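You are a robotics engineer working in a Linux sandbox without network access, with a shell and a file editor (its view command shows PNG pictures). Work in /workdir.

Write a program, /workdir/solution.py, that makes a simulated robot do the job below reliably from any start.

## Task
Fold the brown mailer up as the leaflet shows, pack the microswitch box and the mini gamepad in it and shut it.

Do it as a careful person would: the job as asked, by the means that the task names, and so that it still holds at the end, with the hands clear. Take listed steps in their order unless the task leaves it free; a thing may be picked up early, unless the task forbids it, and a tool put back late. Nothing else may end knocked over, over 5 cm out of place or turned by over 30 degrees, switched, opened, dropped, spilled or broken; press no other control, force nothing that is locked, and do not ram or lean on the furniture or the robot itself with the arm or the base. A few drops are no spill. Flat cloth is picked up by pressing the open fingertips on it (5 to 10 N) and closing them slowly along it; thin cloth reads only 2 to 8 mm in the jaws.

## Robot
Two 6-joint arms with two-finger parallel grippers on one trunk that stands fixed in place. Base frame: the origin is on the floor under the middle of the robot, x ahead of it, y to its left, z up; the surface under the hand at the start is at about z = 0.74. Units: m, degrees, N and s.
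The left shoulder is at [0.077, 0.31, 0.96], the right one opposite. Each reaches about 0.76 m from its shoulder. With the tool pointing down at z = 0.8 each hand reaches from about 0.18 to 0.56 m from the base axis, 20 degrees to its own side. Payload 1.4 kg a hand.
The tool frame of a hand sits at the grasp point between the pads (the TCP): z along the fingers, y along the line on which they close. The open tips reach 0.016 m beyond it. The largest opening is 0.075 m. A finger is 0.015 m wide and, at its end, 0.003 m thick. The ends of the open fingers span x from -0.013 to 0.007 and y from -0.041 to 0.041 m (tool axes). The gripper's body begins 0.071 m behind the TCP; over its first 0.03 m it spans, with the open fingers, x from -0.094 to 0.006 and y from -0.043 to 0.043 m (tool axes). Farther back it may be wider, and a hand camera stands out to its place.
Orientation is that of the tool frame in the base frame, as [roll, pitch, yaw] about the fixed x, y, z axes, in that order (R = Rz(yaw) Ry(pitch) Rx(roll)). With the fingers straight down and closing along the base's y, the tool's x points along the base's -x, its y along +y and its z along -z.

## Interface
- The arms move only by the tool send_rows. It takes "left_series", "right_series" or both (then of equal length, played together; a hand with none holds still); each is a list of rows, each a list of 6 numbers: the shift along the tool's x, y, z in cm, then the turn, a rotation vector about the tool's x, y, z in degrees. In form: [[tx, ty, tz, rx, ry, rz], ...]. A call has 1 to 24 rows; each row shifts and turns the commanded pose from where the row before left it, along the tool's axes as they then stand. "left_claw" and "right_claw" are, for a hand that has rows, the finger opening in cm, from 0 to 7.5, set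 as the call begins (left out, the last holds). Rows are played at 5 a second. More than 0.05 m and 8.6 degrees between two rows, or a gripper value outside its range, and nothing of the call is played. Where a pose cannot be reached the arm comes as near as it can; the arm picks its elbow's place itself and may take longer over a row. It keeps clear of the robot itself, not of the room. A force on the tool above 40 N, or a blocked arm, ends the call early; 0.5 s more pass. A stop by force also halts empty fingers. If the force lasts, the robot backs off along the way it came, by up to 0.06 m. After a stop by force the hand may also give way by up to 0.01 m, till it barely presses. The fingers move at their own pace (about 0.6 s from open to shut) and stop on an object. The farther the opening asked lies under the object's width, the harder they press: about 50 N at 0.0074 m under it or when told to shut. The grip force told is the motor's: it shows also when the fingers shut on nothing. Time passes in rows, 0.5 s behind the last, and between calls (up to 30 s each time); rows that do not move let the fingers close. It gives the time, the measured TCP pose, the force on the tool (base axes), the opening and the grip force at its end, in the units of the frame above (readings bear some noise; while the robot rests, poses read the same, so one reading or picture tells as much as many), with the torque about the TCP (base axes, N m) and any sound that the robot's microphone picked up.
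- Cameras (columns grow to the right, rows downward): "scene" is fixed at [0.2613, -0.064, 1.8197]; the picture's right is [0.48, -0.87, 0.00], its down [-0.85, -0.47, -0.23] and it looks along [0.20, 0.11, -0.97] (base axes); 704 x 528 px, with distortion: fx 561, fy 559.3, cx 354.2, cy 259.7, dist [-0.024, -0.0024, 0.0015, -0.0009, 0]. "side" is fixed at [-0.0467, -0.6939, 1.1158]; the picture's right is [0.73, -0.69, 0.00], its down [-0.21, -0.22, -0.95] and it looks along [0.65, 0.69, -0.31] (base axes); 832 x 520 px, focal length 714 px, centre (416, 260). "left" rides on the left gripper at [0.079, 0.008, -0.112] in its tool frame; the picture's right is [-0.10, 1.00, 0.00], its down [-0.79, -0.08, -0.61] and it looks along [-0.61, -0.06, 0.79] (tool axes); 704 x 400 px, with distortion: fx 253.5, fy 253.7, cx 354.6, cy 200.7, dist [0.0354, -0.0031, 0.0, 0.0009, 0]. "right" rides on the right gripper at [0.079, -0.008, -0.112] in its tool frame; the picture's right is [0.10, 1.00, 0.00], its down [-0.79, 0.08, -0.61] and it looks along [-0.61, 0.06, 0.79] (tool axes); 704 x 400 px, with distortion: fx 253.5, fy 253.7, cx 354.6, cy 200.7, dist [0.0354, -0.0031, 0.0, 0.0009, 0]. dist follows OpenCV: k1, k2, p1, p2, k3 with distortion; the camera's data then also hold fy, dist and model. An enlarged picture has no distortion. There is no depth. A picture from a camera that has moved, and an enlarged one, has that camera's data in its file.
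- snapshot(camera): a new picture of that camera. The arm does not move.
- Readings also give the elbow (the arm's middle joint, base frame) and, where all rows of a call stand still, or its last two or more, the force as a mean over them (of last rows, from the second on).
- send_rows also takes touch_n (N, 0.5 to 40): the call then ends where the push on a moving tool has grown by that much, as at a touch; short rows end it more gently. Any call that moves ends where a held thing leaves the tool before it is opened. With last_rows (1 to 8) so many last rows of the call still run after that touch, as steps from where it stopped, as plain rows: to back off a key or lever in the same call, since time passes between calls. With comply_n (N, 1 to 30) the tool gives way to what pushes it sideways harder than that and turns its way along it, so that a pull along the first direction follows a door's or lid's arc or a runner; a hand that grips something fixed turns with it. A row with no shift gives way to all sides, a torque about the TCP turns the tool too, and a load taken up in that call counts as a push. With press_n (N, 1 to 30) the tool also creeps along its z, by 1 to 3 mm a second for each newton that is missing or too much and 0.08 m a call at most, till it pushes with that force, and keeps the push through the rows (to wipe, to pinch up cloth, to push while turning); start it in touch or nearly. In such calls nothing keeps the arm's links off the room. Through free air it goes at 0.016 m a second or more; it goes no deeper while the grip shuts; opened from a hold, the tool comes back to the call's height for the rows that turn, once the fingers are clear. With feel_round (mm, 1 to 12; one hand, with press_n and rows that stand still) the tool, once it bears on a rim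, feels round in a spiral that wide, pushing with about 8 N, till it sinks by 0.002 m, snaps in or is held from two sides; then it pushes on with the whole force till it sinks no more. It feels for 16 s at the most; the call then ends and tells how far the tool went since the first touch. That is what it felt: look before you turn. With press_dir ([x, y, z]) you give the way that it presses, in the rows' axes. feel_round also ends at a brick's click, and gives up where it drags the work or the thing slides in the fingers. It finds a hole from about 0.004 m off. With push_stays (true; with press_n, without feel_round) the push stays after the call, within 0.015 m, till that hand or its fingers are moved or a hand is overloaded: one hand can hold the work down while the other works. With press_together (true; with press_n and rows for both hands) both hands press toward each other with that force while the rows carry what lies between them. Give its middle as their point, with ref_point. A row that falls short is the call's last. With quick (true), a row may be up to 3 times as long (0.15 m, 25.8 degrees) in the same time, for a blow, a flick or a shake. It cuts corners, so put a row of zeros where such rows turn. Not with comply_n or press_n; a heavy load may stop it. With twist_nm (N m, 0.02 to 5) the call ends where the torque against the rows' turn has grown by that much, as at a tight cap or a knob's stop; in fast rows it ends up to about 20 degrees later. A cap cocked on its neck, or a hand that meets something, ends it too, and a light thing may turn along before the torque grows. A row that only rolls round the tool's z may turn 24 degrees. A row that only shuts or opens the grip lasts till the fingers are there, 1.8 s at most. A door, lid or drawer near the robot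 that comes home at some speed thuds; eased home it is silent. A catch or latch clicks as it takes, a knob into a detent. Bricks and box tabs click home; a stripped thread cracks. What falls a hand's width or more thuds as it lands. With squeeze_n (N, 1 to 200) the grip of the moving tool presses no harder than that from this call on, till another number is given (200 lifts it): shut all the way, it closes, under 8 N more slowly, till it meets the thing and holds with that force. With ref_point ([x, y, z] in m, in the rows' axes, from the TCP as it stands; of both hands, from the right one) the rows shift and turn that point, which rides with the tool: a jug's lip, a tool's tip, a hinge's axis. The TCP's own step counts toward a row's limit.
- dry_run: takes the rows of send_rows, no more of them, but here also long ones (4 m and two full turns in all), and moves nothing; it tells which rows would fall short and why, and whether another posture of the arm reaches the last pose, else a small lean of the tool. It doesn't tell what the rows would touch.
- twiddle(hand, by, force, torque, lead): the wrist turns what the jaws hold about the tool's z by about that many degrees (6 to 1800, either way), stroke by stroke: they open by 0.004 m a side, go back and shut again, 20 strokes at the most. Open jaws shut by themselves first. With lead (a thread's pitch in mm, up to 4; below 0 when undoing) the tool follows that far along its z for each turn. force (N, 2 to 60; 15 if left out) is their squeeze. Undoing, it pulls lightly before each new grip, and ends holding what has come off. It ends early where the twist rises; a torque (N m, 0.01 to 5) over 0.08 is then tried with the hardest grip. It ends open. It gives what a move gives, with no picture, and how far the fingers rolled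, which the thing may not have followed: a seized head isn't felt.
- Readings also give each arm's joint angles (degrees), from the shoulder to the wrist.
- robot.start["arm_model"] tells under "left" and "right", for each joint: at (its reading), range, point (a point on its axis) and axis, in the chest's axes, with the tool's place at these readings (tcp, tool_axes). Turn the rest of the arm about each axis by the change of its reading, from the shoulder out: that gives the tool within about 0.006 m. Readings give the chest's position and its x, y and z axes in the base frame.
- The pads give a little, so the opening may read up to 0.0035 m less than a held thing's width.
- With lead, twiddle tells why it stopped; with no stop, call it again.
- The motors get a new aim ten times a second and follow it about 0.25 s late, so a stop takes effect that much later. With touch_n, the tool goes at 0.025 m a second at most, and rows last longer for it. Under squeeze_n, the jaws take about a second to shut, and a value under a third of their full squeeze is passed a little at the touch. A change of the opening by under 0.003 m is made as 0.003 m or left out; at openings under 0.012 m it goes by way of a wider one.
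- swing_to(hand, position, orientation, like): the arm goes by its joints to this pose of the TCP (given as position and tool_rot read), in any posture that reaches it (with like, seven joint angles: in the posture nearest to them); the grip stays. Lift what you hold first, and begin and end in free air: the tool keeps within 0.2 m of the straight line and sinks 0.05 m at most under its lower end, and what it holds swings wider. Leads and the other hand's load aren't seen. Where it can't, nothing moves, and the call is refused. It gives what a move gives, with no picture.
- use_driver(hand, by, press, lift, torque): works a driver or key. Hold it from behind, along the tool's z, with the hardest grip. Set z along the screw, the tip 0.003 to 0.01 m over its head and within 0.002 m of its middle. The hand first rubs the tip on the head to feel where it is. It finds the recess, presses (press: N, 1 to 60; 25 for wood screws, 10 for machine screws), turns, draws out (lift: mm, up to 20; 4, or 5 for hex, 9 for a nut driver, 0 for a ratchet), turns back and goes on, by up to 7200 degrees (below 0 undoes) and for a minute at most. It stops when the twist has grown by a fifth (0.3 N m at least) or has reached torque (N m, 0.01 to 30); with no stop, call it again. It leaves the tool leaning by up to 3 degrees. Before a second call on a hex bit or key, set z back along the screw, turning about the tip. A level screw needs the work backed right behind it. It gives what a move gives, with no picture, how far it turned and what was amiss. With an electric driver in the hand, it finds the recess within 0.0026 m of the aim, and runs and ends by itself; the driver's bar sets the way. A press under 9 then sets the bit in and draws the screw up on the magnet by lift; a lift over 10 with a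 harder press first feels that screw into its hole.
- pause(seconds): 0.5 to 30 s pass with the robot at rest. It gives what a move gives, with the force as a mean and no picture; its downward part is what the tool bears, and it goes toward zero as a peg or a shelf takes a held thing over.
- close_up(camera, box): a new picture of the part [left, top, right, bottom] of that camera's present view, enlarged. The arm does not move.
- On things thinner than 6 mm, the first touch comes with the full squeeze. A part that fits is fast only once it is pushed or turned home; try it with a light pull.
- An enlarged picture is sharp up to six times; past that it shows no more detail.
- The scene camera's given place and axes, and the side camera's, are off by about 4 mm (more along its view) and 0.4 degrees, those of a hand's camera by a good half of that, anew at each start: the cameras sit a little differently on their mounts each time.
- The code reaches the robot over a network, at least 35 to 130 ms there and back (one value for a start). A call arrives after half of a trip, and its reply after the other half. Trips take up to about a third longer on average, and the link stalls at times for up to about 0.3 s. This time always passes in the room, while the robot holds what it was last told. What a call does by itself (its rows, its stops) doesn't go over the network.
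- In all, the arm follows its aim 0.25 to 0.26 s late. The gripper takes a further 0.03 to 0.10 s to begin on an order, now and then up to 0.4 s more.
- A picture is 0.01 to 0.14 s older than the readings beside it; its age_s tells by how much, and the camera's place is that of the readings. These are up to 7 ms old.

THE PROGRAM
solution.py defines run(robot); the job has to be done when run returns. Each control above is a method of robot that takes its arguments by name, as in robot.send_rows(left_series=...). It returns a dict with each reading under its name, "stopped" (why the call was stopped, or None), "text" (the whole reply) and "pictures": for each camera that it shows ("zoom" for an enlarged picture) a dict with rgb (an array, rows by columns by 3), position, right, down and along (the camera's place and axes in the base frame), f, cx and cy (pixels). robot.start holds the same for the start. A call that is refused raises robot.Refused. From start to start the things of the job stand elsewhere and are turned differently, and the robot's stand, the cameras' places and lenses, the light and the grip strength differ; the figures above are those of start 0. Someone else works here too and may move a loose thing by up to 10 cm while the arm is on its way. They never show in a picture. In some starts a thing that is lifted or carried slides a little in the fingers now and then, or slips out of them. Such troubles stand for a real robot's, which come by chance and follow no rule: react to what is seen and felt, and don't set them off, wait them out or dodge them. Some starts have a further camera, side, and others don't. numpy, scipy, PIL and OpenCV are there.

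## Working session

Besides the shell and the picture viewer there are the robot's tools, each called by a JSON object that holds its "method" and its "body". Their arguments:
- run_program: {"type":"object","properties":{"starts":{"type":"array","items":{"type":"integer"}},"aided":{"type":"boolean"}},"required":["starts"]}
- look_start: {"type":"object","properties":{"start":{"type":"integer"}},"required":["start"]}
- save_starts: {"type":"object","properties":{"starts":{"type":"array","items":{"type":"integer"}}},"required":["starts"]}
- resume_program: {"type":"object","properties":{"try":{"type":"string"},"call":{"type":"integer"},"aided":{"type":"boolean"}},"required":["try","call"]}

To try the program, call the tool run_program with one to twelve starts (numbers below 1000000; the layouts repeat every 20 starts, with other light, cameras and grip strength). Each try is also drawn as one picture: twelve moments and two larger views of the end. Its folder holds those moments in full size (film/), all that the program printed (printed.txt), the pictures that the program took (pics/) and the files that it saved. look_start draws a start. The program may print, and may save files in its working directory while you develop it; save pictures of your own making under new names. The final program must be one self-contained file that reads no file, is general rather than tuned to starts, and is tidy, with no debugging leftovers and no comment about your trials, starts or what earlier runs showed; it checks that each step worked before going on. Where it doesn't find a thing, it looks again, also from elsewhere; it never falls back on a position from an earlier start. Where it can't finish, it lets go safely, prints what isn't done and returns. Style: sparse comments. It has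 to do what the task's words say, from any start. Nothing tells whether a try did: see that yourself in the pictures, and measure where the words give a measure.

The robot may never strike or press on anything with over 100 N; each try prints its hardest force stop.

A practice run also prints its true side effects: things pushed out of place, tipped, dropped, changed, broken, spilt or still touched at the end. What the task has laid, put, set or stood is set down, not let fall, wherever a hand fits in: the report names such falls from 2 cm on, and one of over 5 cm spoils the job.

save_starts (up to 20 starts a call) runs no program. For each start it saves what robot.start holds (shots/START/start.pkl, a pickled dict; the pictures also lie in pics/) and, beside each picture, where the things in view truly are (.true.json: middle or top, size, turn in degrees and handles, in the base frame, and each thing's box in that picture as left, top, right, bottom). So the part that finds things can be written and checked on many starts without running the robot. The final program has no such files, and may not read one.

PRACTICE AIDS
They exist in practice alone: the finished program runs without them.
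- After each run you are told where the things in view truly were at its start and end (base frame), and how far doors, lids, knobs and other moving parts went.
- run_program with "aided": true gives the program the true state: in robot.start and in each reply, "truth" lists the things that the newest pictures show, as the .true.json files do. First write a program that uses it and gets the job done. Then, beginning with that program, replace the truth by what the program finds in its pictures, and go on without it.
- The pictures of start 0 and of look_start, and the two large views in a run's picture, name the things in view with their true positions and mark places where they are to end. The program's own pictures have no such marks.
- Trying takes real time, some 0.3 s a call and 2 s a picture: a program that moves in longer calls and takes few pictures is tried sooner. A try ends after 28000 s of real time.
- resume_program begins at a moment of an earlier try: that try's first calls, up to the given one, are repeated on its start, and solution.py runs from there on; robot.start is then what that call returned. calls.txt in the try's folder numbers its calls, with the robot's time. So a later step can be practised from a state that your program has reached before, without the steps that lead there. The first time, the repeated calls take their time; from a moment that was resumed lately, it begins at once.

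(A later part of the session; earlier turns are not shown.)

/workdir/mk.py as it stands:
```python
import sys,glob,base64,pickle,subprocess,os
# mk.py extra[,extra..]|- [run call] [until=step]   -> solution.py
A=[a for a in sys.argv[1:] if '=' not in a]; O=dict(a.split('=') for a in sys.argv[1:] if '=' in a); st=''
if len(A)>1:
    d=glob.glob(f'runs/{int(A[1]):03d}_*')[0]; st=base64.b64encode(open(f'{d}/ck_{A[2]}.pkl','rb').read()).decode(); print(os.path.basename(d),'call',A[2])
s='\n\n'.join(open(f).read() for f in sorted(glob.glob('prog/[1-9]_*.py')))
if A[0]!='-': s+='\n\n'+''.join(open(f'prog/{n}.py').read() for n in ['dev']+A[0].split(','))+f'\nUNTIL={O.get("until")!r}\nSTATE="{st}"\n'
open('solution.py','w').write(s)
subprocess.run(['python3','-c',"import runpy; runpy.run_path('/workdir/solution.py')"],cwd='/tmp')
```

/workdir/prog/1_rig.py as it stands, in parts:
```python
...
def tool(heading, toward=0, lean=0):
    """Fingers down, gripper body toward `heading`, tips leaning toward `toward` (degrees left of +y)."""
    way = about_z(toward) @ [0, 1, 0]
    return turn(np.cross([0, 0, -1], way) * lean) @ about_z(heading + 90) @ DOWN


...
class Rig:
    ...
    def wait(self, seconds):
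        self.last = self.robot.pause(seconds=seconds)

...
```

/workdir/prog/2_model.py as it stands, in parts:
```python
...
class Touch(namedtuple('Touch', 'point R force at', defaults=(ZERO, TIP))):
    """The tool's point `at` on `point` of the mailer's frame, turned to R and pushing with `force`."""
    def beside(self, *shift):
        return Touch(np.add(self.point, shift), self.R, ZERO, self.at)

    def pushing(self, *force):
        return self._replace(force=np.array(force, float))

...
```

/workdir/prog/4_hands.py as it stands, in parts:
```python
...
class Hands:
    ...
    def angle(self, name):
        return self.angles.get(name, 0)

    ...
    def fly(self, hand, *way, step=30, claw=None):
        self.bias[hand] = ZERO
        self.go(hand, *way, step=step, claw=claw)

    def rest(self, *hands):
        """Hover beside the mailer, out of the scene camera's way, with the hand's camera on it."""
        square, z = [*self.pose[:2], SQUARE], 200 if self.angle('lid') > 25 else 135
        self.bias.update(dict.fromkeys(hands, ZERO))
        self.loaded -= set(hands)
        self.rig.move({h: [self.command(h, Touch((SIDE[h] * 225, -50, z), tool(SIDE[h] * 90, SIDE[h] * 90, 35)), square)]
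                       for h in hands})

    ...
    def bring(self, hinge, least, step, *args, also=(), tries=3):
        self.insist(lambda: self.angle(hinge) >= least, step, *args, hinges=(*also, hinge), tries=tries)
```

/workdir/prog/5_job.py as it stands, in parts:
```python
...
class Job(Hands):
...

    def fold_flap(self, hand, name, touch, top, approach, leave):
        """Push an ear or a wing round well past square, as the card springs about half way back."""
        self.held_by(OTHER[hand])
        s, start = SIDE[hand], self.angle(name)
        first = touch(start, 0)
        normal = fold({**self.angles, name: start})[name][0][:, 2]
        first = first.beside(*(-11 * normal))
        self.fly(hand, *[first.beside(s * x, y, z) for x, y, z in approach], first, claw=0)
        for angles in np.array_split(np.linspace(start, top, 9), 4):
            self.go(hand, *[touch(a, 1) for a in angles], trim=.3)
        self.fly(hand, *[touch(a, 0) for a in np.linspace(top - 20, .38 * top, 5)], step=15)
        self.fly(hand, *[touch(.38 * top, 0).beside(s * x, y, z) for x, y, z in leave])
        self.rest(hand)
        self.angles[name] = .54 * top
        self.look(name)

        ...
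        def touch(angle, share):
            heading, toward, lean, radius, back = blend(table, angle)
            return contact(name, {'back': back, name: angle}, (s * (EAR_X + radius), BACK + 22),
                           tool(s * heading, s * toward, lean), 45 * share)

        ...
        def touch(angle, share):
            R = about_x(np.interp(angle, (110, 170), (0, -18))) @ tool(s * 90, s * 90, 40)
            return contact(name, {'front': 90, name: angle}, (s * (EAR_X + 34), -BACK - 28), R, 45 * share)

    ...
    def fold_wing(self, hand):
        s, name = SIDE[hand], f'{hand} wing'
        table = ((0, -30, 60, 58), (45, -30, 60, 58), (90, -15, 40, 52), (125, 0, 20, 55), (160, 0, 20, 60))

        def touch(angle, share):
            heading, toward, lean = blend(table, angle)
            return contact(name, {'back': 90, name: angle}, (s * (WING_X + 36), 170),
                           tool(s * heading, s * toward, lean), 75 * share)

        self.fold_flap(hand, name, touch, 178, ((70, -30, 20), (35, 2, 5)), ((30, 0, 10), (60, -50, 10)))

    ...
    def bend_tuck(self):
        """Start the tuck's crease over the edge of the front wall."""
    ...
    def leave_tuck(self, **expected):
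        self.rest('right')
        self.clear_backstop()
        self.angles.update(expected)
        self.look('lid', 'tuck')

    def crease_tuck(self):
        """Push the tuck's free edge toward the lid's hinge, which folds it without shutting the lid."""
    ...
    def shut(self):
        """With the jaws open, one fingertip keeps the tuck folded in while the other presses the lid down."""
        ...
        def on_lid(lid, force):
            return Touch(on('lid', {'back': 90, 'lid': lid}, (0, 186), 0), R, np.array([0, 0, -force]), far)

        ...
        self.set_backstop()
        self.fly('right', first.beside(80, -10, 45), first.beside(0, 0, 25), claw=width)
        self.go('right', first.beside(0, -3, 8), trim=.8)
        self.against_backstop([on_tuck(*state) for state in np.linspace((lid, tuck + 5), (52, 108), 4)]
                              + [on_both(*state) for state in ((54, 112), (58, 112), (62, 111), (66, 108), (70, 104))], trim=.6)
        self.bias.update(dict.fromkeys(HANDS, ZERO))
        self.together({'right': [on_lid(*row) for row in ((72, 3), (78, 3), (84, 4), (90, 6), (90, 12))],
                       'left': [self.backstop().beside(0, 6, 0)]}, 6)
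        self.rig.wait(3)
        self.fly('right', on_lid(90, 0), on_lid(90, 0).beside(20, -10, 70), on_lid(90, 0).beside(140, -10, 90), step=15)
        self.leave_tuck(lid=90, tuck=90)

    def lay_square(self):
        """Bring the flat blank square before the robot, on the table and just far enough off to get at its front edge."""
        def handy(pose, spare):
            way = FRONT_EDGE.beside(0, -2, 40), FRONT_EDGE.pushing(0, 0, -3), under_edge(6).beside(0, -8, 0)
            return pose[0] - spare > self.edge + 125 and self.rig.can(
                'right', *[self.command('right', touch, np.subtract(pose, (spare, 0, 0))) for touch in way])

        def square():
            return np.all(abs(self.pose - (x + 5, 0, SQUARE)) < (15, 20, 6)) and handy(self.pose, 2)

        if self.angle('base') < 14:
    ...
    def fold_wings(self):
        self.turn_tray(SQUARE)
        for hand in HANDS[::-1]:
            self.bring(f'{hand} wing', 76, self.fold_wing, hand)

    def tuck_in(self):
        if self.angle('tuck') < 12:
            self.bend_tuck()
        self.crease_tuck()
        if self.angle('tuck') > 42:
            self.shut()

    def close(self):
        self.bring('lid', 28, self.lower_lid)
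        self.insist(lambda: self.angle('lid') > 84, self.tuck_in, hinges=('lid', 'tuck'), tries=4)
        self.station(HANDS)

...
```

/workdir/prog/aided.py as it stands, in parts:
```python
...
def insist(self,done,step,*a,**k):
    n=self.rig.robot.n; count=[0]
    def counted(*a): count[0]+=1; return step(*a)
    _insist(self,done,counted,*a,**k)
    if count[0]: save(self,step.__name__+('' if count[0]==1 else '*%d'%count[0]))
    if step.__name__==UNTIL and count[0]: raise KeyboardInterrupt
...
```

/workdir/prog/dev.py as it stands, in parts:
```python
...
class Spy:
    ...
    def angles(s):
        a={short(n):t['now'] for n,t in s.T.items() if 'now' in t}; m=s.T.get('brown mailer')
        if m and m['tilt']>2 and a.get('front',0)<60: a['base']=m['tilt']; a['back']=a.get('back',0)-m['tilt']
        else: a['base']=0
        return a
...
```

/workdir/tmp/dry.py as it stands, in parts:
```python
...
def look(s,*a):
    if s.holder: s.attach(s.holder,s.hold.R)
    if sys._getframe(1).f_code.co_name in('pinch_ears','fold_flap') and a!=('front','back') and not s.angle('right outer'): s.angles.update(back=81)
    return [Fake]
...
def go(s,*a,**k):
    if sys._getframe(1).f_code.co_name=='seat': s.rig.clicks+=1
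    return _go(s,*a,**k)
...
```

```bash
cd /workdir && python3 - <<'E'
import re
p='prog/5_job.py'; s=open(p).read()
s=s.replace("def fold_flap(self, hand, name, touch, top, approach, leave):","def fold_flap(self, hand, name, touch, top, approach, leave, linger=0):")
s=s.replace("""            self.go(hand, *[touch(a, 1) for a in angles], trim=.3)
""","""            self.go(hand, *[touch(a, 1) for a in angles], trim=.3)
        if linger:
            self.go(hand, touch(top, 1.6))
            self.rig.wait(linger)
""")
s=s.replace("((30, 0, 10), (60, -50, 10)))","((30, 0, 10), (60, -50, 10)), linger=8)")
s=s.replace("self.bring(f'{hand} wing', 76, self.fold_wing, hand)","self.bring(f'{hand} wing', 84, self.fold_wing, hand)")
s=s.replace("""        self.rig.wait(3)
        self.fly('right', on_lid(90, 0), on_lid(90, 0).beside(20, -10, 70), on_lid(90, 0).beside(140, -10, 90), step=15)
        self.leave_tuck(lid=90, tuck=90)
""","""        self.fly('right', on_lid(90, 0), on_lid(90, 0).beside(20, -10, 70), on_lid(90, 0).beside(140, -10, 90), step=15)
        self.leave_tuck(lid=88, tuck=90)

    def press_lid(self):
        top = Touch((0, -34, 61), tool(90, 90, 22))
        self.fly('right', top.beside(70, 0, 70), top.beside(0, 0, 36), claw=0)
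        self.go('right', top.pushing(0, 0, -3), top.pushing(0, 0, -13), step=5)
        self.rig.wait(4)
        self.fly('right', top, top.beside(0, 0, 40), top.beside(120, -10, 90), step=15)
        self.rest('right')
        self.angles.update(lid=91, tuck=89)
        self.look('lid')
""")
s=s.replace("""        if self.angle('tuck') < 12:
            self.bend_tuck()
        self.crease_tuck()
        if self.angle('tuck') > 42:
            self.shut()
""","""        if self.angle('lid') < 72:
            if self.angle('tuck') < 12:
                self.bend_tuck()
            self.crease_tuck()
            if self.angle('tuck') > 42:
                self.shut()
        if self.angle('lid') >= 72:
            self.press_lid()
""")
s=s.replace("self.insist(lambda: self.angle('lid') > 84, self.tuck_in, hinges=('lid', 'tuck'), tries=4)","self.bring('lid', 85, self.tuck_in, also=('tuck',), tries=4)")
open(p,'w').write(s)
E
python3 mk.py aided && timeout 500 python3 tmp/dry.py from=fold_wings 2>&1 | tail -20; cat tmp/dry.py | head -60
```

```text
fold_wing:1415/fold_flap:1160/held_by:1156/hold_front:1144 arms finger-finger 10
fold_wing:1415/fold_flap:1160/held_by:1156/hold_front:1148 arms finger-finger 4
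fold_wing:1415/fold_flap:1160/held_by:1156/hold_front:1150/let_go:885 arms finger-finger 4
fold_wing:1415/fold_flap:1160/held_by:1156/hold_front:1150/let_go:886/grip:304 arms finger-finger 8
fold_wing:1415/fold_flap:1160/held_by:1156/hold_front:1150/let_go:887 arms finger-finger 14
lower_lid:1438 r motor chest 2
tuck_in:1616/crease_tuck:1503 r p0 finger-tuck -1
tuck_in:1616/crease_tuck:1503 r p0 body-tuck 5
tuck_in:1616/crease_tuck:1503 r p1 finger-tuck -1
tuck_in:1618/shut:1530 CMD arms body-finger 23
tuck_in:1618/shut:1535 r p0 finger-lid -0
tuck_in:1618/shut:1535 r p0 finger-tuck -1
tuck_in:1618/shut:1535 r p0 body-lid 7
tuck_in:1618/shut:1535 r p0 body-tuck 6
tuck_in:1618/shut:1535 r p1 finger-lid 1
tuck_in:1618/shut:1535 r p1 finger-tuck -1
tuck_in:1620/press_lid:1543 r p0 finger-lid -1
# offline run of solution.py (aided build) with an ideal robot. usage: dry.py [edge=250] [from=step] [to=step]
import sys,os,pickle,traceback
os.chdir('/tmp'); O=dict(a.split('=') for a in sys.argv[1:])
exec(compile(open('/workdir/solution.py').read(),'solution.py','exec'))
from scipy.spatial import cKDTree
log=lambda *a:None; st=pickle.load(open('/workdir/shots/7/start.pkl','rb'))
def seg(a,b,r):
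    a,b=np.array(a,float),np.array(b,float); n=int(np.linalg.norm(b-a)/max(4,r*.5))+2
    return np.c_[np.linspace(a,b,n),np.full(n,r)]
def cloud(arm,tcp,R,w):
    F=FINGER[::3]; F=np.r_[F+[0,w/2,0],(F+[0,w/2,0])*[1,-1,1]]
    P={'finger':np.c_[F,np.zeros(len(F))],'body':np.array([(x,y,z,0) for x in np.linspace(-94,6,10) for y in np.linspace(-1,1,9)*max(40,w/2+23) for z in (-62,-80)]),
       'motor':seg((-44,0,-100),(-44,0,-175),30),'cam':np.r_[seg((-15,0,-105),(70,0,-118),9),[[85,0,-118,24]]]}
    P={k:np.c_[v[:,:3]@R.T+tcp,v[:,3]] for k,v in P.items()}
    q,m=arm.inverse(tcp,R); _,_,pts,ax=arm.forward(q); c=tcp+R@[-44,0,-166]; out=ax[4]*np.sign(ax[4]@(pts[4]-c))
    P['j5']=np.r_[seg(c+out*40,c+out*70,34),seg(c+out*60,pts[3]+out*30,28)]; P['j4']=seg(pts[3]-ax[3]*20,pts[3]+ax[3]*20,36); P['fore']=seg(pts[3],pts[2],38)
    return P,m
GRID={}
for n,p in PANELS.items():
    P=p.outline; g=np.stack(np.meshgrid(np.arange(P[:,0].min(),P[:,0].max(),4),np.arange(P[:,1].min(),P[:,1].max(),4)),-1).reshape(-1,2)
    g=g[[cv2.pointPolygonTest(P,(float(a),float(b)),False)>=0 for a,b in g]]; GRID[n]=np.r_[np.c_[g,np.full(len(g),1.5)],RIM[OWNER==list(PANELS).index(n)][::2]+[0,0,1.5]]
class Fake:
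    start=dict(st,truth=[],text=''); Refused=Exception; n=0
    T={'mailer leaflet':{'centre':[(float(O.get('edge',250))+592)/1e3]}}
    def show(s,*a): return ''
    def __getattr__(s,k): return lambda **a:dict(Fake.start,pictures={},stopped=None)
class C2(Command): pass
cmd=Arm.command
def command(s,point,R,force=ZERO,at=TIP):
    c=C2(*cmd(s,point,R,force,at)); c.true=(point-R@at,R); return c
Arm.command=command
TRUE={}; W={'left':0,'right':0}; OUT={}; ON=[False]; LAST=[None]
def names(): return [(f.name,f.lineno) for f in traceback.extract_stack() if f.filename=='solution.py']
def warn(key,v):
    k=('/'.join(f'{n}:{l}' for n,l in names() if n not in('together','go','fly','<lambda>','<listcomp>','against_backstop','insist','bring',*[f.__name__ for f in STAGES.values()])),key); OUT[k]=min(OUT.get(k,1e9),v)
def move(s,ways,step=0,swing=0,claws=None,**o):
    W.update(claws or {}); free=any(n in('fly','rest','station') for n,_ in names())
    if ON[0] and free:
        T=fold(job.angles); K={n:cKDTree(placed(job.pose,X@T[n][0].T+T[n][1])) for n,X in GRID.items()}
    for i in range(max(map(len,ways.values()))):
        old=dict(TRUE)
        for h,w in ways.items():
            x=w[min(i,len(w)-1)]; s.aim[h]=x
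            if hasattr(x,'true'): TRUE[h]=x.true
            if x.margin<5 and ON[0]: warn(f'{h[0]} p{i} margin',x.margin)
        if len(TRUE)==2 and len(old)==2 and ON[0]:
            C={h:cloud(s.arms[h],*s.aim[h][:2],W[h])[0] for h in TRUE}
            best=min(((np.linalg.norm(a[:,None,:3]-b[None,:,:3],axis=2)-a[:,None,3]-b[None,:,3]).min(),k,l) for k,a in C['left'].items() for l,b in C['right'].items() for a,b in [(a[::5] if len(a)>200 else a,b[::5] if len(b)>200 else b)])
            if best[0]<30: warn('CMD arms %s-%s'%best[1:],best[0])
            for u in ((.25,.5,.75,1) if free else (1,)):
                C={}
                for h in TRUE:
                    p=old[h][0]+u*(TRUE[h][0]-old[h][0]); R=old[h][1]@turn(u*turn_of(old[h][1].T@TRUE[h][1])); C[h],m=cloud(s.arms[h],p,R,W[h])
                    if h not in ways: continue
                    if m<2 and u<1: warn(f'{h[0]} p{i} via',m)
                    for k,v in C[h].items():
                        if k!='finger' and (v[:,2]-v[:,3]).min()<TABLE+10: warn(f'{h[0]} {k} table',(v[:,2]-v[:,3]).min()-TABLE)
                        d=np.hypot(np.maximum(v[:,0]-150,0),np.maximum(v[:,2]-TABLE-175,0))-v[:,3]
                        if d.min()<5: warn(f'{h[0]} {k} chest',d.min())
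                        if free and (k!='finger' or u in(.25,.5,.75)):
```

{"method": "run_program", "body": {"starts": [40,42,50,51,52,53,56,59], "aided": true}}

```text
start 40: the program ran to its end; ended at 763 s after 501 calls; force stops 0; side effects: none; picture: runs/089_start40/film.png
truly, at the start (base frame, m): brown mailer middle [0.44, -0.079, 0.741], turned -62.0 degrees; microswitch box middle [0.491, -0.357, 0.748], turned 126.0 degrees; brown mailer inside top [0.443, -0.077, 0.743], turned -62.0 degrees; mini gamepad middle [0.504, 0.319, 0.748], turned 45.0 degrees; yellow t-shirt middle [0.699, 0.467, 0.772], its own corners (two of the hem, then the upper outer ends) [[0.695, 0.546, 0.741], [0.703, 0.474, 0.741], [0.601, 0.418, 0.741], [0.776, 0.522, 0.741]], the middle of its top edge [0.677, 0.383, 0.745], 20% lying open; brown mailer right front ear middle [0.42, -0.211, 0.741], turned to -0.0 degrees (shut 90.0, open 0.0); brown mailer right inner wall middle [0.526, -0.24, 0.741], turned to -0.0 degrees (shut 90.0, open 0.0)
truly, at the end (base frame, m): brown mailer middle [0.393, 0.005, 0.741], turned -84.0 degrees; microswitch box middle [0.394, -0.001, 0.751], turned -84.0 degrees; brown mailer inside top [0.397, 0.005, 0.743], turned -84.0 degrees; mini gamepad middle [0.396, 0.009, 0.768], turned -85.0 degrees; brown mailer left wall top middle [0.384, 0.089, 0.801], turned to 80.5 degrees (shut 90.0, open 0.0); brown mailer right wall top middle [0.402, -0.08, 0.801], turned to 82.0 degrees (shut 90.0, open 0.0); brown mailer left front ear middle [0.355, 0.086, 0.77], turned to 89.4 degrees (shut 90.0, open 0.0); brown mailer left outer wall middle [0.384, 0.093, 0.771], turned to 89.6 degrees (shut 90.0, open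 0.0); brown mailer right front ear middle [0.373, -0.083, 0.77], turned to 89.4 degrees (shut 90.0, open 0.0); brown mailer left inner wall middle [0.385, 0.086, 0.773], turned to 98.7 degrees (shut 90.0, open 0.0); brown mailer right outer wall middle [0.403, -0.083, 0.771], turned to 89.6 degrees (shut 90.0, open 0.0); brown mailer left lid wing middle [0.387, 0.077, 0.777], turned to 101.3 degrees (shut 90.0, open 0.0); brown mailer left back ear middle [0.413, 0.092, 0.769], turned to 89.5 degrees (shut 90.0, open 0.0); brown mailer right inner wall middle [0.402, -0.076, 0.773], turned to 97.2 degrees (shut 90.0, open 0.0); brown mailer right lid wing middle [0.402, -0.067, 0.777], turned to 102.3 degrees (shut 90.0, open 0.0); brown mailer right back ear middle [0.43, -0.077, 0.769], turned to 89.5 degrees (shut 90.0, open 0.0)
truly, parts that move: brown mailer right front ear turns from 90 (shut) to 0 (open) degrees: -0 at the start, -0 to 168.9 on the way, 89.4 at the end; brown mailer right inner wall turns from 90 (shut) to 0 (open) degrees: -0 at the start, -0 to 108.2 on the way, 97.2 at the end; brown mailer front wall turns from 90 (shut) to 0 (open) degrees: 0 at the start, -4 to 91.4 on the way, 89.2 at the end; brown mailer right wall top turns from 90 (shut) to 0 (open) degrees: -0 at the start, -0 to 99.4 on the way, 82 at the end; brown mailer right outer wall turns from 90 (shut) to 0 (open) degrees: -0 at the start, -0 to 90.4 on the way, 89.6 at the end; brown mailer left inner wall turns from 90 (shut) to 0 (open) degrees: -0 at the start, -0 to 110.5 on the way, 98.7 at the end; brown mailer left wall top turns from 90 (shut) to 0 (open) degrees: -0 at the start, -0 to 98.9 on the way, 80.5 at the end; brown mailer left front ear turns from 90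 (shut) to 0 (open) degrees: -0 at the start, -0.1 to 166.5 on the way, 89.4 at the end

start 42: the program ran to its end; ended at 727 s after 481 calls; force stops 0; side effects: none; picture: runs/089_start42/film.png
truly, at the start (base frame, m): brown mailer middle [0.248, -0.069, 0.741], turned -105.0 degrees; microswitch box middle [0.338, -0.325, 0.748], turned -64.0 degrees; brown mailer inside top [0.252, -0.07, 0.743], turned -105.0 degrees; mini gamepad middle [0.39, 0.297, 0.748], turned 163.0 degrees; brown mailer left outer wall middle [0.279, 0.045, 0.741], turned to -0.0 degrees (shut 90.0, open 0.0); brown mailer left wall top middle [0.287, 0.076, 0.741], turned to -0.0 degrees (shut 90.0, open 0.0); brown mailer right lid wing middle [0.377, -0.206, 0.741], turned to 0.0 degrees (shut 90.0, open 0.0); brown mailer left inner wall middle [0.296, 0.107, 0.741], turned to -0.0 degrees (shut 90.0, open 0.0); brown mailer left front ear middle [0.199, 0.055, 0.741], turned to -0.0 degrees (shut 90.0, open 0.0); brown mailer right back ear middle [0.296, -0.194, 0.741], turned to 0.0 degrees (shut 90.0, open 0.0); brown mailer left back ear middle [0.353, 0.014, 0.741], turned to 0.0 degrees (shut 90.0, open 0.0); brown mailer lid middle [0.403, -0.111, 0.741], turned to -0.0 degrees (shut 90.0, open 0.0); brown mailer front wall middle [0.17, -0.048, 0.741], turned to 0.0 degrees (shut 90.0, open 0.0); brown mailer back wall middle [0.326, -0.091, 0.741], turned to -0.0 degrees (shut 90.0, open 0.0); brown mailer tuck flap middle [0.476, -0.131, 0.741], turned to -0.0 degrees (shut 90.0, open 0.0); brown mailer right wall top middle [0.208, -0.215, 0.741], turned to -0.0 degrees (shut 90.0, open 0.0)
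truly, at the end (base frame, m): brown mailer middle [0.393, -0.005, 0.741], turned -84.0 degrees; microswitch box middle [0.394, -0.008, 0.751], turned 96.0 degrees; brown mailer inside top [0.397, -0.005, 0.743], turned -84.0 degrees; mini gamepad middle [0.393, -0.005, 0.768], turned 97.0 degrees; yellow t-shirt middle [0.549, 0.467, 0.772], its own corners (two of the hem, then the upper outer ends) [[0.545, 0.546, 0.741], [0.553, 0.474, 0.741], [0.451, 0.418, 0.741], [0.626, 0.522, 0.741]], the middle of its top edge [0.527, 0.383, 0.745], 20% lying open; brown mailer left wall top middle [0.384, 0.079, 0.801], turned to 82.1 degrees (shut 90.0, open 0.0); brown mailer right wall top middle [0.402, -0.09, 0.801], turned to 81.2 degrees (shut 90.0, open 0.0); brown mailer right front ear middle [0.373, -0.093, 0.77], turned to 89.4 degrees (shut 90.0, open 0.0); brown mailer left outer wall middle [0.384, 0.083, 0.771], turned to 89.6 degrees (shut 90.0, open 0.0); brown mailer left front ear middle [0.355, 0.076, 0.77], turned to 89.4 degrees (shut 90.0, open 0.0); brown mailer right outer wall middle [0.403, -0.093, 0.771], turned to 89.6 degrees (shut 90.0, open 0.0); brown mailer left inner wall middle [0.384, 0.076, 0.773], turned to 97.1 degrees (shut 90.0, open 0.0); brown mailer right inner wall middle [0.402, -0.086, 0.773], turned to 98.0 degrees (shut 90.0, open 0.0); brown mailer left back ear middle [0.412, 0.082, 0.769], turned to 89.5 degrees (shut 90.0, open 0.0); brown mailer left lid wing middle [0.387, 0.067, 0.777], turned to 101.3 degrees (shut 90.0, open 0.0); brown mailer right lid wing middle [0.402, -0.078, 0.777], turned to 101.2 degrees (shut 90.0, open 0.0)
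truly, parts that move: brown mailer left outer wall turns from 90 (shut) to 0 (open) degrees: -0 at the start, -0 to 90.5 on the way, 89.6 at the end; brown mailer left wall top turns from 90 (shut) to 0 (open) degrees: -0 at the start, -0 to 99.5 on the way, 82.1 at the end; brown mailer right lid wing turns from 90 (shut) to 0 (open) degrees: 0 at the start, 0 to 170.5 on the way, 101.2 at the end; brown mailer left inner wall turns from 90 (shut) to 0 (open) degrees: -0 at the start, -0 to 107.6 on the way, 97.1 at the end; brown mailer left front ear turns from 90 (shut) to 0 (open) degrees: -0 at the start, -0 to 172 on the way, 89.4 at the end; brown mailer right back ear turns from 90 (shut) to 0 (open) degrees: 0 at the start, -4.4 to 172 on the way, 89.5 at the end; brown mailer left back ear turns from 90 (shut) to 0 (open) degrees: 0 at the start, -0.1 to 172 on the way, 89.5 at the end; brown mailer lid turns from 90 (shut) to 0 (open) degrees: -0 at the start, -6.4 to 91.5 on the way, 91.5 at the end

start 50: the program ran to its end; ended at 821 s after 547 calls; force stops 1, the hardest at 40 N; side effects: none; picture: runs/089_start50/film.png
truly, at the start (base frame, m): brown mailer middle [0.365, 0.142, 0.741], turned -127.0 degrees; microswitch box middle [0.419, -0.22, 0.748], turned 107.0 degrees; brown mailer inside top [0.368, 0.139, 0.743], turned -127.0 degrees; mini gamepad middle [0.394, 0.476, 0.748], turned 165.0 degrees; yellow t-shirt middle [0.599, 0.617, 0.772], its own corners (two of the hem, then the upper outer ends) [[0.594, 0.696, 0.741], [0.603, 0.624, 0.741], [0.501, 0.568, 0.741], [0.676, 0.672, 0.741]], the middle of its top edge [0.577, 0.533, 0.745], 20% lying open; brown mailer left front ear middle [0.366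, 0.275, 0.741], turned to -0.0 degrees (shut 90.0, open 0.0); brown mailer right lid wing middle [0.435, -0.034, 0.741], turned to 0.0 degrees (shut 90.0, open 0.0); brown mailer left inner wall middle [0.475, 0.288, 0.741], turned to -0.0 degrees (shut 90.0, open 0.0)
truly, at the end (base frame, m): brown mailer middle [0.394, 0.005, 0.741], turned -86.0 degrees; microswitch box middle [0.393, 0.0, 0.751], turned -87.0 degrees; brown mailer inside top [0.398, 0.005, 0.743], turned -86.0 degrees; brown mailer left wall top middle [0.387, 0.09, 0.801], turned to 80.4 degrees (shut 90.0, open 0.0); brown mailer right wall top middle [0.4, -0.08, 0.801], turned to 80.7 degrees (shut 90.0, open 0.0); brown mailer left front ear middle [0.358, 0.087, 0.77], turned to 89.4 degrees (shut 90.0, open 0.0); brown mailer left outer wall middle [0.387, 0.093, 0.771], turned to 89.6 degrees (shut 90.0, open 0.0); brown mailer left inner wall middle [0.388, 0.086, 0.773], turned to 98.8 degrees (shut 90.0, open 0.0); brown mailer right outer wall middle [0.4, -0.083, 0.771], turned to 89.6 degrees (shut 90.0, open 0.0); brown mailer left lid wing middle [0.389, 0.077, 0.777], turned to 102.4 degrees (shut 90.0, open 0.0); brown mailer right inner wall middle [0.4, -0.076, 0.773], turned to 98.5 degrees (shut 90.0, open 0.0); brown mailer left back ear middle [0.416, 0.092, 0.769], turned to 89.5 degrees (shut 90.0, open 0.0); brown mailer right lid wing middle [0.4, -0.067, 0.777], turned to 102.0 degrees (shut 90.0, open 0.0); brown mailer right back ear middle [0.428, -0.078, 0.769], turned to 89.5 degrees (shut 90.0, open 0.0); brown mailer lid middle [0.394, 0.005, 0.798], turned to 91.5 degrees (shut 90.0, open 0.0); brown mailer front wall middle [0.342, 0.001, 0.771], turned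 to 89.2 degrees (shut 90.0, open 0.0)
truly, parts that move: brown mailer left front ear turns from 90 (shut) to 0 (open) degrees: -0 at the start, -0 to 172 on the way, 89.4 at the end; brown mailer right lid wing turns from 90 (shut) to 0 (open) degrees: 0 at the start, 0 to 171.4 on the way, 102 at the end; brown mailer left inner wall turns from 90 (shut) to 0 (open) degrees: -0 at the start, -0.1 to 111.3 on the way, 98.8 at the end; brown mailer front wall turns from 90 (shut) to 0 (open) degrees: 0 at the start, -1.4 to 91.6 on the way, 89.2 at the end; brown mailer left wall top turns from 90 (shut) to 0 (open) degrees: -0 at the start, -0 to 99.4 on the way, 80.4 at the end; brown mailer left outer wall turns from 90 (shut) to 0 (open) degrees: -0 at the start, -0 to 90.4 on the way, 89.6 at the end; brown mailer right front ear turns from 90 (shut) to 0 (open) degrees: -0 at the start, -0 to 172 on the way, 89.4 at the end; brown mailer left back ear turns from 90 (shut) to 0 (open) degrees: 0 at the start, 0 to 172 on the way, 89.5 at the end

start 51: the program ran to its end; ended at 858 s after 603 calls; force stops 0; side effects: mailer front is still touched; picture: runs/089_start51/film.png
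truly, at the start (base frame, m): brown mailer middle [0.324, 0.062, 0.741], turned -123.0 degrees; microswitch box middle [0.38, -0.229, 0.748], turned -105.0 degrees; brown mailer inside top [0.327, 0.06, 0.743], turned -123.0 degrees; mini gamepad middle [0.423, 0.423, 0.748], turned 11.0 degrees; brown mailer right back ear middle [0.333, -0.071, 0.741], turned to 0.0 degrees (shut 90.0, open 0.0); brown mailer right lid wing middle [0.406, -0.107, 0.741], turned to 0.0 degrees (shut 90.0, open 0.0); brown mailer right outer wall middle [0.26, -0.037, 0.741], turned to -0.0 degrees (shut 90.0, open 0.0); brown mailer right wall top middle [0.242, -0.065, 0.741], turned to -0.0 degrees (shut 90.0, open 0.0); brown mailer right inner wall middle [0.225, -0.091, 0.741], turned to -0.0 degrees (shut 90.0, open 0.0); brown mailer back wall middle [0.392, 0.019, 0.741], turned to -0.0 degrees (shut 90.0, open 0.0); brown mailer lid middle [0.459, -0.024, 0.741], turned to -0.0 degrees (shut 90.0, open 0.0); brown mailer right front ear middle [0.199, 0.015, 0.741], turned to -0.0 degrees (shut 90.0, open 0.0); brown mailer left front ear middle [0.315, 0.196, 0.741], turned to -0.0 degrees (shut 90.0, open 0.0); brown mailer tuck flap middle [0.522, -0.065, 0.741], turned to -0.0 degrees (shut 90.0, open 0.0); brown mailer front wall middle [0.256, 0.106, 0.741], turned to 0.0 degrees (shut 90.0, open 0.0); brown mailer left wall top middle [0.405, 0.189, 0.741], turned to -0.0 degrees (shut 90.0, open 0.0)
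truly, at the end (base frame, m): brown mailer middle [0.437, 0.044, 0.741], turned -53.0 degrees; microswitch box middle [0.383, -0.317, 0.748], turned -105.0 degrees; brown mailer inside top [0.44, 0.047, 0.743], turned -53.0 degrees; mini gamepad middle [0.423, 0.423, 0.748], turned 11.0 degrees; brown mailer right front ear middle [0.466, -0.042, 0.77], turned to 86.5 degrees (shut 90.0, open 0.0); brown mailer front wall middle [0.396, 0.013, 0.771], turned to 89.3 degrees (shut 90.0, open 0.0); brown mailer right back ear middle [0.516, -0.003, 0.773], turned to 87.5 degrees (shut 90.0, open 0.0); brown mailer right outer wall middle [0.509, -0.05, 0.742], turned to 0.9 degrees (shut 90.0, open 0.0); brown mailer back wall middle [0.482, 0.079, 0.771], turned to 80.1 degrees (shut 90.0, open 0.0); brown mailer right wall top middle [0.529, -0.076, 0.742], turned to 0.0 degrees (shut 90.0, open 0.0); brown mailer left lid wing middle [0.435, 0.166, 0.849], turned to -1.4 degrees (shut 90.0, open 0.0); brown mailer right lid wing middle [0.554, 0.009, 0.849], turned to 0.0 degrees (shut 90.0, open 0.0); brown mailer lid middle [0.494, 0.087, 0.849], turned to -1.1 degrees (shut 90.0, open 0.0); brown mailer left front ear middle [0.356, 0.1, 0.77], turned to 67.6 degrees (shut 90.0, open 0.0); brown mailer right inner wall middle [0.548, -0.101, 0.743], turned to -0.1 degrees (shut 90.0, open 0.0); brown mailer left back ear middle [0.412, 0.134, 0.773], turned to 86.3 degrees (shut 90.0, open 0.0)
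truly, parts that move: brown mailer right back ear turns from 90 (shut) to 0 (open) degrees: 0 at the start, -4.6 to 172 on the way, 87.5 at the end; brown mailer right lid wing turns from 90 (shut) to 0 (open) degrees: 0 at the start, 0 to 0.1 on the way, 0 at the end; brown mailer right outer wall turns from 90 (shut) to 0 (open) degrees: -0 at the start, -0 to 2.9 on the way, 0.9 at the end; brown mailer right wall top turns from 90 (shut) to 0 (open) degrees: -0 at the start, -0 to 0.2 on the way, 0 at the end; brown mailer right inner wall turns from 90 (shut) to 0 (open) degrees: -0 at the start, -0.1 to -0 on the way, -0.1 at the end; brown mailer back wall turns from 90 (shut) to 0 (open) degrees: -0 at the start, -0 to 138.2 on the way, 80.1 at the end; brown mailer lid turns from 90 (shut) to 0 (open) degrees: -0 at the start, -2.4 to 11.8 on the way, -1.1 at the end; brown mailer right front ear turns from 90 (shut) to 0 (open) degrees: -0 at the start, -0 to 169.8 on the way, 86.5 at the end

start 52: the program ran to its end; ended at 636 s after 426 calls; force stops 0; side effects: none; picture: runs/089_start52/film.png
truly, at the start (base frame, m): brown mailer middle [0.491, 0.124, 0.741], turned -90.0 degrees; microswitch box middle [0.465, -0.208, 0.748], turned 17.0 degrees; brown mailer inside top [0.495, 0.124, 0.743], turned -90.0 degrees; mini gamepad middle [0.562, 0.469, 0.748], turned 123.0 degrees; brown mailer left front ear middle [0.411, 0.231, 0.741], turned to -0.0 degrees (shut 90.0, open 0.0); brown mailer left inner wall middle [0.49, 0.307, 0.741], turned to -0.0 degrees (shut 90.0, open 0.0)
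truly, at the end (base frame, m): brown mailer middle [0.398, -0.006, 0.741], turned -64.0 degrees; microswitch box middle [0.397, -0.007, 0.751], turned 116.0 degrees; brown mailer inside top [0.402, -0.005, 0.743], turned -64.0 degrees; mini gamepad middle [0.562, 0.469, 0.748], turned 123.0 degrees; brown mailer left lid wing middle [0.403, 0.106, 0.851], turned to -0.2 degrees (shut 90.0, open 0.0); brown mailer left wall top middle [0.36, 0.07, 0.801], turned to 81.2 degrees (shut 90.0, open 0.0); brown mailer left back ear middle [0.387, 0.083, 0.77], turned to 89.4 degrees (shut 90.0, open 0.0); brown mailer left outer wall middle [0.359, 0.073, 0.771], turned to 89.6 degrees (shut 90.0, open 0.0); brown mailer right front ear middle [0.41, -0.095, 0.769], turned to 89.5 degrees (shut 90.0, open 0.0); brown mailer left inner wall middle [0.362, 0.067, 0.773], turned to 98.0 degrees (shut 90.0, open 0.0); brown mailer right wall top middle [0.436, -0.083, 0.801], turned to 80.6 degrees (shut 90.0, open 0.0); brown mailer left front ear middle [0.335, 0.057, 0.769], turned to 89.5 degrees (shut 90.0, open 0.0); brown mailer right outer wall middle [0.438, -0.086, 0.771], turned to 89.6 degrees (shut 90.0, open 0.0); brown mailer right inner wall middle [0.435, -0.079, 0.773], turned to 98.6 degrees (shut 90.0, open 0.0); brown mailer right lid wing middle [0.49, -0.071, 0.851], turned to 0.0 degrees (shut 90.0, open 0.0); brown mailer lid middle [0.446, 0.017, 0.85], turned to -1.0 degrees (shut 90.0, open 0.0)
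truly, parts that move: brown mailer left front ear turns from 90 (shut) to 0 (open) degrees: -0 at the start, -0.1 to 166.7 on the way, 89.5 at the end; brown mailer left inner wall turns from 90 (shut) to 0 (open) degrees: -0 at the start, -0 to 110.1 on the way, 98 at the end; brown mailer left wall top turns from 90 (shut) to 0 (open) degrees: -0 at the start, -0 to 99.2 on the way, 81.2 at the end; brown mailer left outer wall turns from 90 (shut) to 0 (open) degrees: -0 at the start, -0.1 to 90.4 on the way, 89.6 at the end; brown mailer front wall turns from 90 (shut) to 0 (open) degrees: 0 at the start, -1 to 90.5 on the way, 90.3 at the end; brown mailer left back ear turns from 90 (shut) to 0 (open) degrees: 0 at the start, -0.7 to 172 on the way, 89.4 at the end; brown mailer back wall turns from 90 (shut) to 0 (open) degrees: -0 at the start, -0 to 138 on the way, 89.4 at the end; brown mailer right front ear turns from 90 (shut) to 0 (open) degrees: -0 at the start, -0.1 to 171.2 on the way, 89.5 at the end

start 53: the program ran to its end; ended at 181 s after 133 calls; force stops 0; side effects: mailer front is still touched; picture: runs/089_start53/film.png
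truly, at the start (base frame, m): brown mailer middle [0.323, -0.058, 0.741], turned -99.0 degrees; microswitch box middle [0.333, -0.394, 0.748], turned 117.0 degrees; brown mailer inside top [0.327, -0.058, 0.743], turned -99.0 degrees; mini gamepad middle [0.415, 0.263, 0.748], turned -42.0 degrees; brown mailer left front ear middle [0.262, 0.061, 0.741], turned to -0.0 degrees (shut 90.0, open 0.0); brown mailer left outer wall middle [0.342, 0.059, 0.741], turned to -0.0 degrees (shut 90.0, open 0.0); brown mailer left wall top middle [0.347, 0.091, 0.741], turned to -0.0 degrees (shut 90.0, open 0.0); brown mailer front wall middle [0.243, -0.045, 0.741], turned to 0.0 degrees (shut 90.0, open 0.0); brown mailer left inner wall middle [0.352, 0.123, 0.741], turned to -0.0 degrees (shut 90.0, open 0.0); brown mailer left back ear middle [0.419, 0.036, 0.741], turned to 0.0 degrees (shut 90.0, open 0.0); brown mailer right inner wall middle [0.294, -0.238, 0.741], turned to -0.0 degrees (shut 90.0, open 0.0); brown mailer right wall top middle [0.299, -0.206, 0.741], turned to -0.0 degrees (shut 90.0, open 0.0); brown mailer right outer wall middle [0.304, -0.174, 0.741], turned to -0.0 degrees (shut 90.0, open 0.0); brown mailer back wall middle [0.403, -0.071, 0.741], turned to -0.0 degrees (shut 90.0, open 0.0); brown mailer right back ear middle [0.384, -0.176, 0.741], turned to 0.0 degrees (shut 90.0, open 0.0); brown mailer right front ear middle [0.227, -0.151, 0.741], turned to -0.0 degrees (shut 90.0, open 0.0)
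truly, at the end (base frame, m): brown mailer middle [0.339, -0.004, 0.741], turned -89.0 degrees; microswitch box middle [0.333, -0.394, 0.748], turned 117.0 degrees; brown mailer inside top [0.343, -0.004, 0.743], turned -89.0 degrees; mini gamepad middle [0.371, 0.328, 0.748], turned -41.0 degrees; brown mailer front wall middle [0.288, -0.005, 0.771], turned to 89.7 degrees (shut 90.0, open 0.0); brown mailer left front ear middle [0.287, 0.103, 0.77], turned to 0.0 degrees (shut 90.0, open 0.0); brown mailer left outer wall middle [0.338, 0.114, 0.742], turned to 0.4 degrees (shut 90.0, open 0.0); brown mailer left wall top middle [0.338, 0.147, 0.742], turned to 0.3 degrees (shut 90.0, open 0.0); brown mailer back wall middle [0.421, -0.003, 0.743], turned to 2.3 degrees (shut 90.0, open 0.0); brown mailer left back ear middle [0.418, 0.104, 0.743], turned to 0.1 degrees (shut 90.0, open 0.0); brown mailer left inner wall middle [0.337, 0.179, 0.742], turned to -0.0 degrees (shut 90.0, open 0.0); brown mailer right front ear middle [0.289, -0.112, 0.77], turned to 0.0 degrees (shut 90.0, open 0.0); brown mailer right inner wall middle [0.341, -0.187, 0.743], turned to 0.0 degrees (shut 90.0, open 0.0); brown mailer right outer wall middle [0.341, -0.122, 0.742], turned to 0.8 degrees (shut 90.0, open 0.0); brown mailer right wall top middle [0.341, -0.155, 0.742], turned to 0.1 degrees (shut 90.0, open 0.0); brown mailer right back ear middle [0.42, -0.111, 0.743], turned to 0.2 degrees (shut 90.0, open 0.0)
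truly, parts that move: brown mailer left front ear turns from 90 (shut) to 0 (open) degrees: -0 at the start, -0 to -0 on the way, 0 at the end; brown mailer left outer wall turns from 90 (shut) to 0 (open) degrees: -0 at the start, -0.8 to 0.5 on the way, 0.4 at the end; brown mailer left wall top turns from 90 (shut) to 0 (open) degrees: -0 at the start, -0 to 0.3 on the way, 0.3 at the end; brown mailer front wall turns from 90 (shut) to 0 (open) degrees: 0 at the start, -3.6 to 90 on the way, 89.7 at the end; brown mailer left inner wall turns from 90 (shut) to 0 (open) degrees: -0 at the start, -0 to -0 on the way, -0 at the end; brown mailer left back ear turns from 90 (shut) to 0 (open) degrees: 0 at the start, -0.1 to 0.1 on the way, 0.1 at the end; brown mailer right inner wall turns from 90 (shut) to 0 (open) degrees: -0 at the start, -0 to -0 on the way, 0 at the end; brown mailer right wall top turns from 90 (shut) to 0 (open) degrees: -0 at the start, -0 to 0.1 on the way, 0.1 at the end

start 56: the program ran to its end; ended at 724 s after 468 calls; force stops 0; side effects: none; picture: runs/089_start56/film.png
truly, at the start (base frame, m): brown mailer middle [0.263, -0.027, 0.741], turned -123.0 degrees; microswitch box middle [0.331, -0.367, 0.748], turned 35.0 degrees; brown mailer inside top [0.266, -0.03, 0.743], turned -123.0 degrees; mini gamepad middle [0.397, 0.33, 0.748], turned 112.0 degrees; brown mailer right lid wing middle [0.345, -0.197, 0.741], turned to 0.0 degrees (shut 90.0, open 0.0); brown mailer lid middle [0.398, -0.114, 0.741], turned to -0.0 degrees (shut 90.0, open 0.0); brown mailer right back ear middle [0.272, -0.161, 0.741], turned to 0.0 degrees (shut 90.0, open 0.0); brown mailer back wall middle [0.331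, -0.071, 0.741], turned to -0.0 degrees (shut 90.0, open 0.0); brown mailer tuck flap middle [0.462, -0.155, 0.741], turned to -0.0 degrees (shut 90.0, open 0.0); brown mailer left front ear middle [0.254, 0.106, 0.741], turned to -0.0 degrees (shut 90.0, open 0.0); brown mailer left outer wall middle [0.327, 0.072, 0.741], turned to -0.0 degrees (shut 90.0, open 0.0); brown mailer right outer wall middle [0.199, -0.127, 0.741], turned to -0.0 degrees (shut 90.0, open 0.0); brown mailer left wall top middle [0.345, 0.1, 0.741], turned to -0.0 degrees (shut 90.0, open 0.0); brown mailer left lid wing middle [0.451, -0.031, 0.741], turned to 0.0 degrees (shut 90.0, open 0.0); brown mailer right wall top middle [0.181, -0.154, 0.741], turned to -0.0 degrees (shut 90.0, open 0.0); brown mailer front wall middle [0.195, 0.016, 0.741], turned to 0.0 degrees (shut 90.0, open 0.0)
truly, at the end (base frame, m): brown mailer middle [0.406, -0.004, 0.741], turned -85.0 degrees; microswitch box middle [0.408, -0.009, 0.751], turned 95.0 degrees; brown mailer inside top [0.41, -0.003, 0.743], turned -85.0 degrees; mini gamepad middle [0.409, -0.002, 0.768], turned 95.0 degrees; brown mailer right wall top middle [0.414, -0.088, 0.801], turned to 85.5 degrees (shut 90.0, open 0.0); brown mailer left wall top middle [0.398, 0.081, 0.801], turned to 80.9 degrees (shut 90.0, open 0.0); yellow t-shirt middle [0.549, 0.467, 0.772], its own corners (two of the hem, then the upper outer ends) [[0.545, 0.546, 0.741], [0.553, 0.474, 0.741], [0.451, 0.418, 0.741], [0.626, 0.522, 0.741]], the middle of its top edge [0.527, 0.383, 0.745], 20% lying open; brown mailer left front ear middle [0.368, 0.078, 0.77], turned to 89.4 degrees (shut 90.0, open 0.0); brown mailer right outer wall middle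 [0.414, -0.092, 0.771], turned to 89.5 degrees (shut 90.0, open 0.0); brown mailer left outer wall middle [0.397, 0.084, 0.771], turned to 89.6 degrees (shut 90.0, open 0.0); brown mailer right inner wall middle [0.413, -0.085, 0.772], turned to 93.8 degrees (shut 90.0, open 0.0); brown mailer left inner wall middle [0.398, 0.077, 0.773], turned to 98.3 degrees (shut 90.0, open 0.0); brown mailer right lid wing middle [0.414, -0.076, 0.777], turned to 102.3 degrees (shut 90.0, open 0.0); brown mailer left lid wing middle [0.4, 0.069, 0.777], turned to 101.1 degrees (shut 90.0, open 0.0); brown mailer left back ear middle [0.426, 0.084, 0.769], turned to 89.5 degrees (shut 90.0, open 0.0); brown mailer right back ear middle [0.442, -0.086, 0.769], turned to 89.5 degrees (shut 90.0, open 0.0)
truly, parts that move: brown mailer right lid wing turns from 90 (shut) to 0 (open) degrees: 0 at the start, 0 to 172 on the way, 102.3 at the end; brown mailer lid turns from 90 (shut) to 0 (open) degrees: -0 at the start, -6.4 to 91.5 on the way, 91.5 at the end; brown mailer right back ear turns from 90 (shut) to 0 (open) degrees: 0 at the start, -4.8 to 172 on the way, 89.5 at the end; brown mailer back wall turns from 90 (shut) to 0 (open) degrees: -0 at the start, -0 to 139.6 on the way, 91.2 at the end; brown mailer tuck flap turns from 90 (shut) to 0 (open) degrees: -0 at the start, -0 to 112.7 on the way, 88 at the end; brown mailer left front ear turns from 90 (shut) to 0 (open) degrees: -0 at the start, -0 to 169.3 on the way, 89.4 at the end; brown mailer left outer wall turns from 90 (shut) to 0 (open) degrees: -0 at the start, -0.8 to 90.5 on the way, 89.6 at the end; brown mailer right outer wall turns from 90 (shut) to 0 (open) degrees: -0 at the start, -0.9 to 90.5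 on the way, 89.5 at the end

start 59: the program ran to its end; ended at 790 s after 491 calls; force stops 0; side effects: none; picture: runs/089_start59/film.png
truly, at the start (base frame, m): brown mailer middle [0.344, -0.003, 0.741], turned -59.0 degrees; microswitch box middle [0.31, -0.268, 0.748], turned -176.0 degrees; brown mailer inside top [0.348, -0.001, 0.743], turned -59.0 degrees; mini gamepad middle [0.364, 0.342, 0.748], turned 11.0 degrees; brown mailer left outer wall middle [0.283, 0.098, 0.741], turned to -0.0 degrees (shut 90.0, open 0.0); brown mailer left back ear middle [0.356, 0.13, 0.741], turned to 0.0 degrees (shut 90.0, open 0.0); brown mailer left wall top middle [0.266, 0.126, 0.741], turned to -0.0 degrees (shut 90.0, open 0.0); brown mailer left inner wall middle [0.249, 0.153, 0.741], turned to -0.0 degrees (shut 90.0, open 0.0); brown mailer left front ear middle [0.22, 0.047, 0.741], turned to -0.0 degrees (shut 90.0, open 0.0); brown mailer left lid wing middle [0.43, 0.165, 0.741], turned to 0.0 degrees (shut 90.0, open 0.0); brown mailer back wall middle [0.414, 0.039, 0.741], turned to -0.0 degrees (shut 90.0, open 0.0); brown mailer front wall middle [0.275, -0.045, 0.741], turned to 0.0 degrees (shut 90.0, open 0.0); brown mailer lid middle [0.481, 0.081, 0.741], turned to -0.0 degrees (shut 90.0, open 0.0); brown mailer right front ear middle [0.333, -0.136, 0.741], turned to -0.0 degrees (shut 90.0, open 0.0); brown mailer right outer wall middle [0.406, -0.104, 0.741], turned to -0.0 degrees (shut 90.0, open 0.0); brown mailer tuck flap middle [0.546, 0.12, 0.741], turned to -0.0 degrees (shut 90.0, open 0.0)
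truly, at the end (base frame, m): brown mailer middle [0.404, 0.0, 0.741], turned -86.0 degrees; microswitch box middle [0.403, -0.002, 0.751], turned -84.0 degrees; brown mailer inside top [0.408, 0.0, 0.743], turned -86.0 degrees; mini gamepad middle [0.406, 0.008, 0.768], turned -88.0 degrees; brown mailer left wall top middle [0.397, 0.085, 0.801], turned to 81.9 degrees (shut 90.0, open 0.0); brown mailer right wall top middle [0.41, -0.085, 0.801], turned to 80.3 degrees (shut 90.0, open 0.0); brown mailer left front ear middle [0.368, 0.082, 0.77], turned to 89.4 degrees (shut 90.0, open 0.0); brown mailer left outer wall middle [0.397, 0.088, 0.771], turned to 89.6 degrees (shut 90.0, open 0.0); brown mailer right front ear middle [0.381, -0.088, 0.77], turned to 89.4 degrees (shut 90.0, open 0.0); yellow t-shirt middle [0.549, 0.517, 0.772], its own corners (two of the hem, then the upper outer ends) [[0.544, 0.596, 0.741], [0.553, 0.524, 0.741], [0.451, 0.468, 0.741], [0.626, 0.572, 0.741]], the middle of its top edge [0.527, 0.433, 0.745], 20% lying open; brown mailer left inner wall middle [0.398, 0.081, 0.773], turned to 97.3 degrees (shut 90.0, open 0.0); brown mailer right outer wall middle [0.41, -0.089, 0.771], turned to 89.6 degrees (shut 90.0, open 0.0); brown mailer left lid wing middle [0.4, 0.072, 0.777], turned to 102.2 degrees (shut 90.0, open 0.0); brown mailer left back ear middle [0.426, 0.087, 0.769], turned to 89.5 degrees (shut 90.0, open 0.0); brown mailer right inner wall middle [0.41, -0.082, 0.773], turned to 98.9 degrees (shut 90.0, open 0.0); brown mailer right lid wing middle [0.41, -0.073, 0.777], turned to 102.4 degrees (shut 90.0, open 0.0)
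truly, parts that move: brown mailer left outer wall turns from 90 (shut) to 0 (open) degrees: -0 at the start, -0.5 to 90.4 on the way, 89.6 at the end; brown mailer left back ear turns from 90 (shut) to 0 (open) degrees: 0 at the start, 0 to 172 on the way, 89.5 at the end; brown mailer left wall top turns from 90 (shut) to 0 (open) degrees: -0 at the start, -0 to 99.4 on the way, 81.9 at the end; brown mailer left inner wall turns from 90 (shut) to 0 (open) degrees: -0 at the start, -0 to 109.7 on the way, 97.3 at the end; brown mailer left front ear turns from 90 (shut) to 0 (open) degrees: -0 at the start, -0 to 169.1 on the way, 89.4 at the end; brown mailer left lid wing turns from 90 (shut) to 0 (open) degrees: 0 at the start, -0.2 to 171.8 on the way, 102.2 at the end; brown mailer back wall turns from 90 (shut) to 0 (open) degrees: -0 at the start, -0 to 139.2 on the way, 91.2 at the end; brown mailer front wall turns from 90 (shut) to 0 (open) degrees: 0 at the start, -1.7 to 91.4 on the way, 89.2 at the end
```

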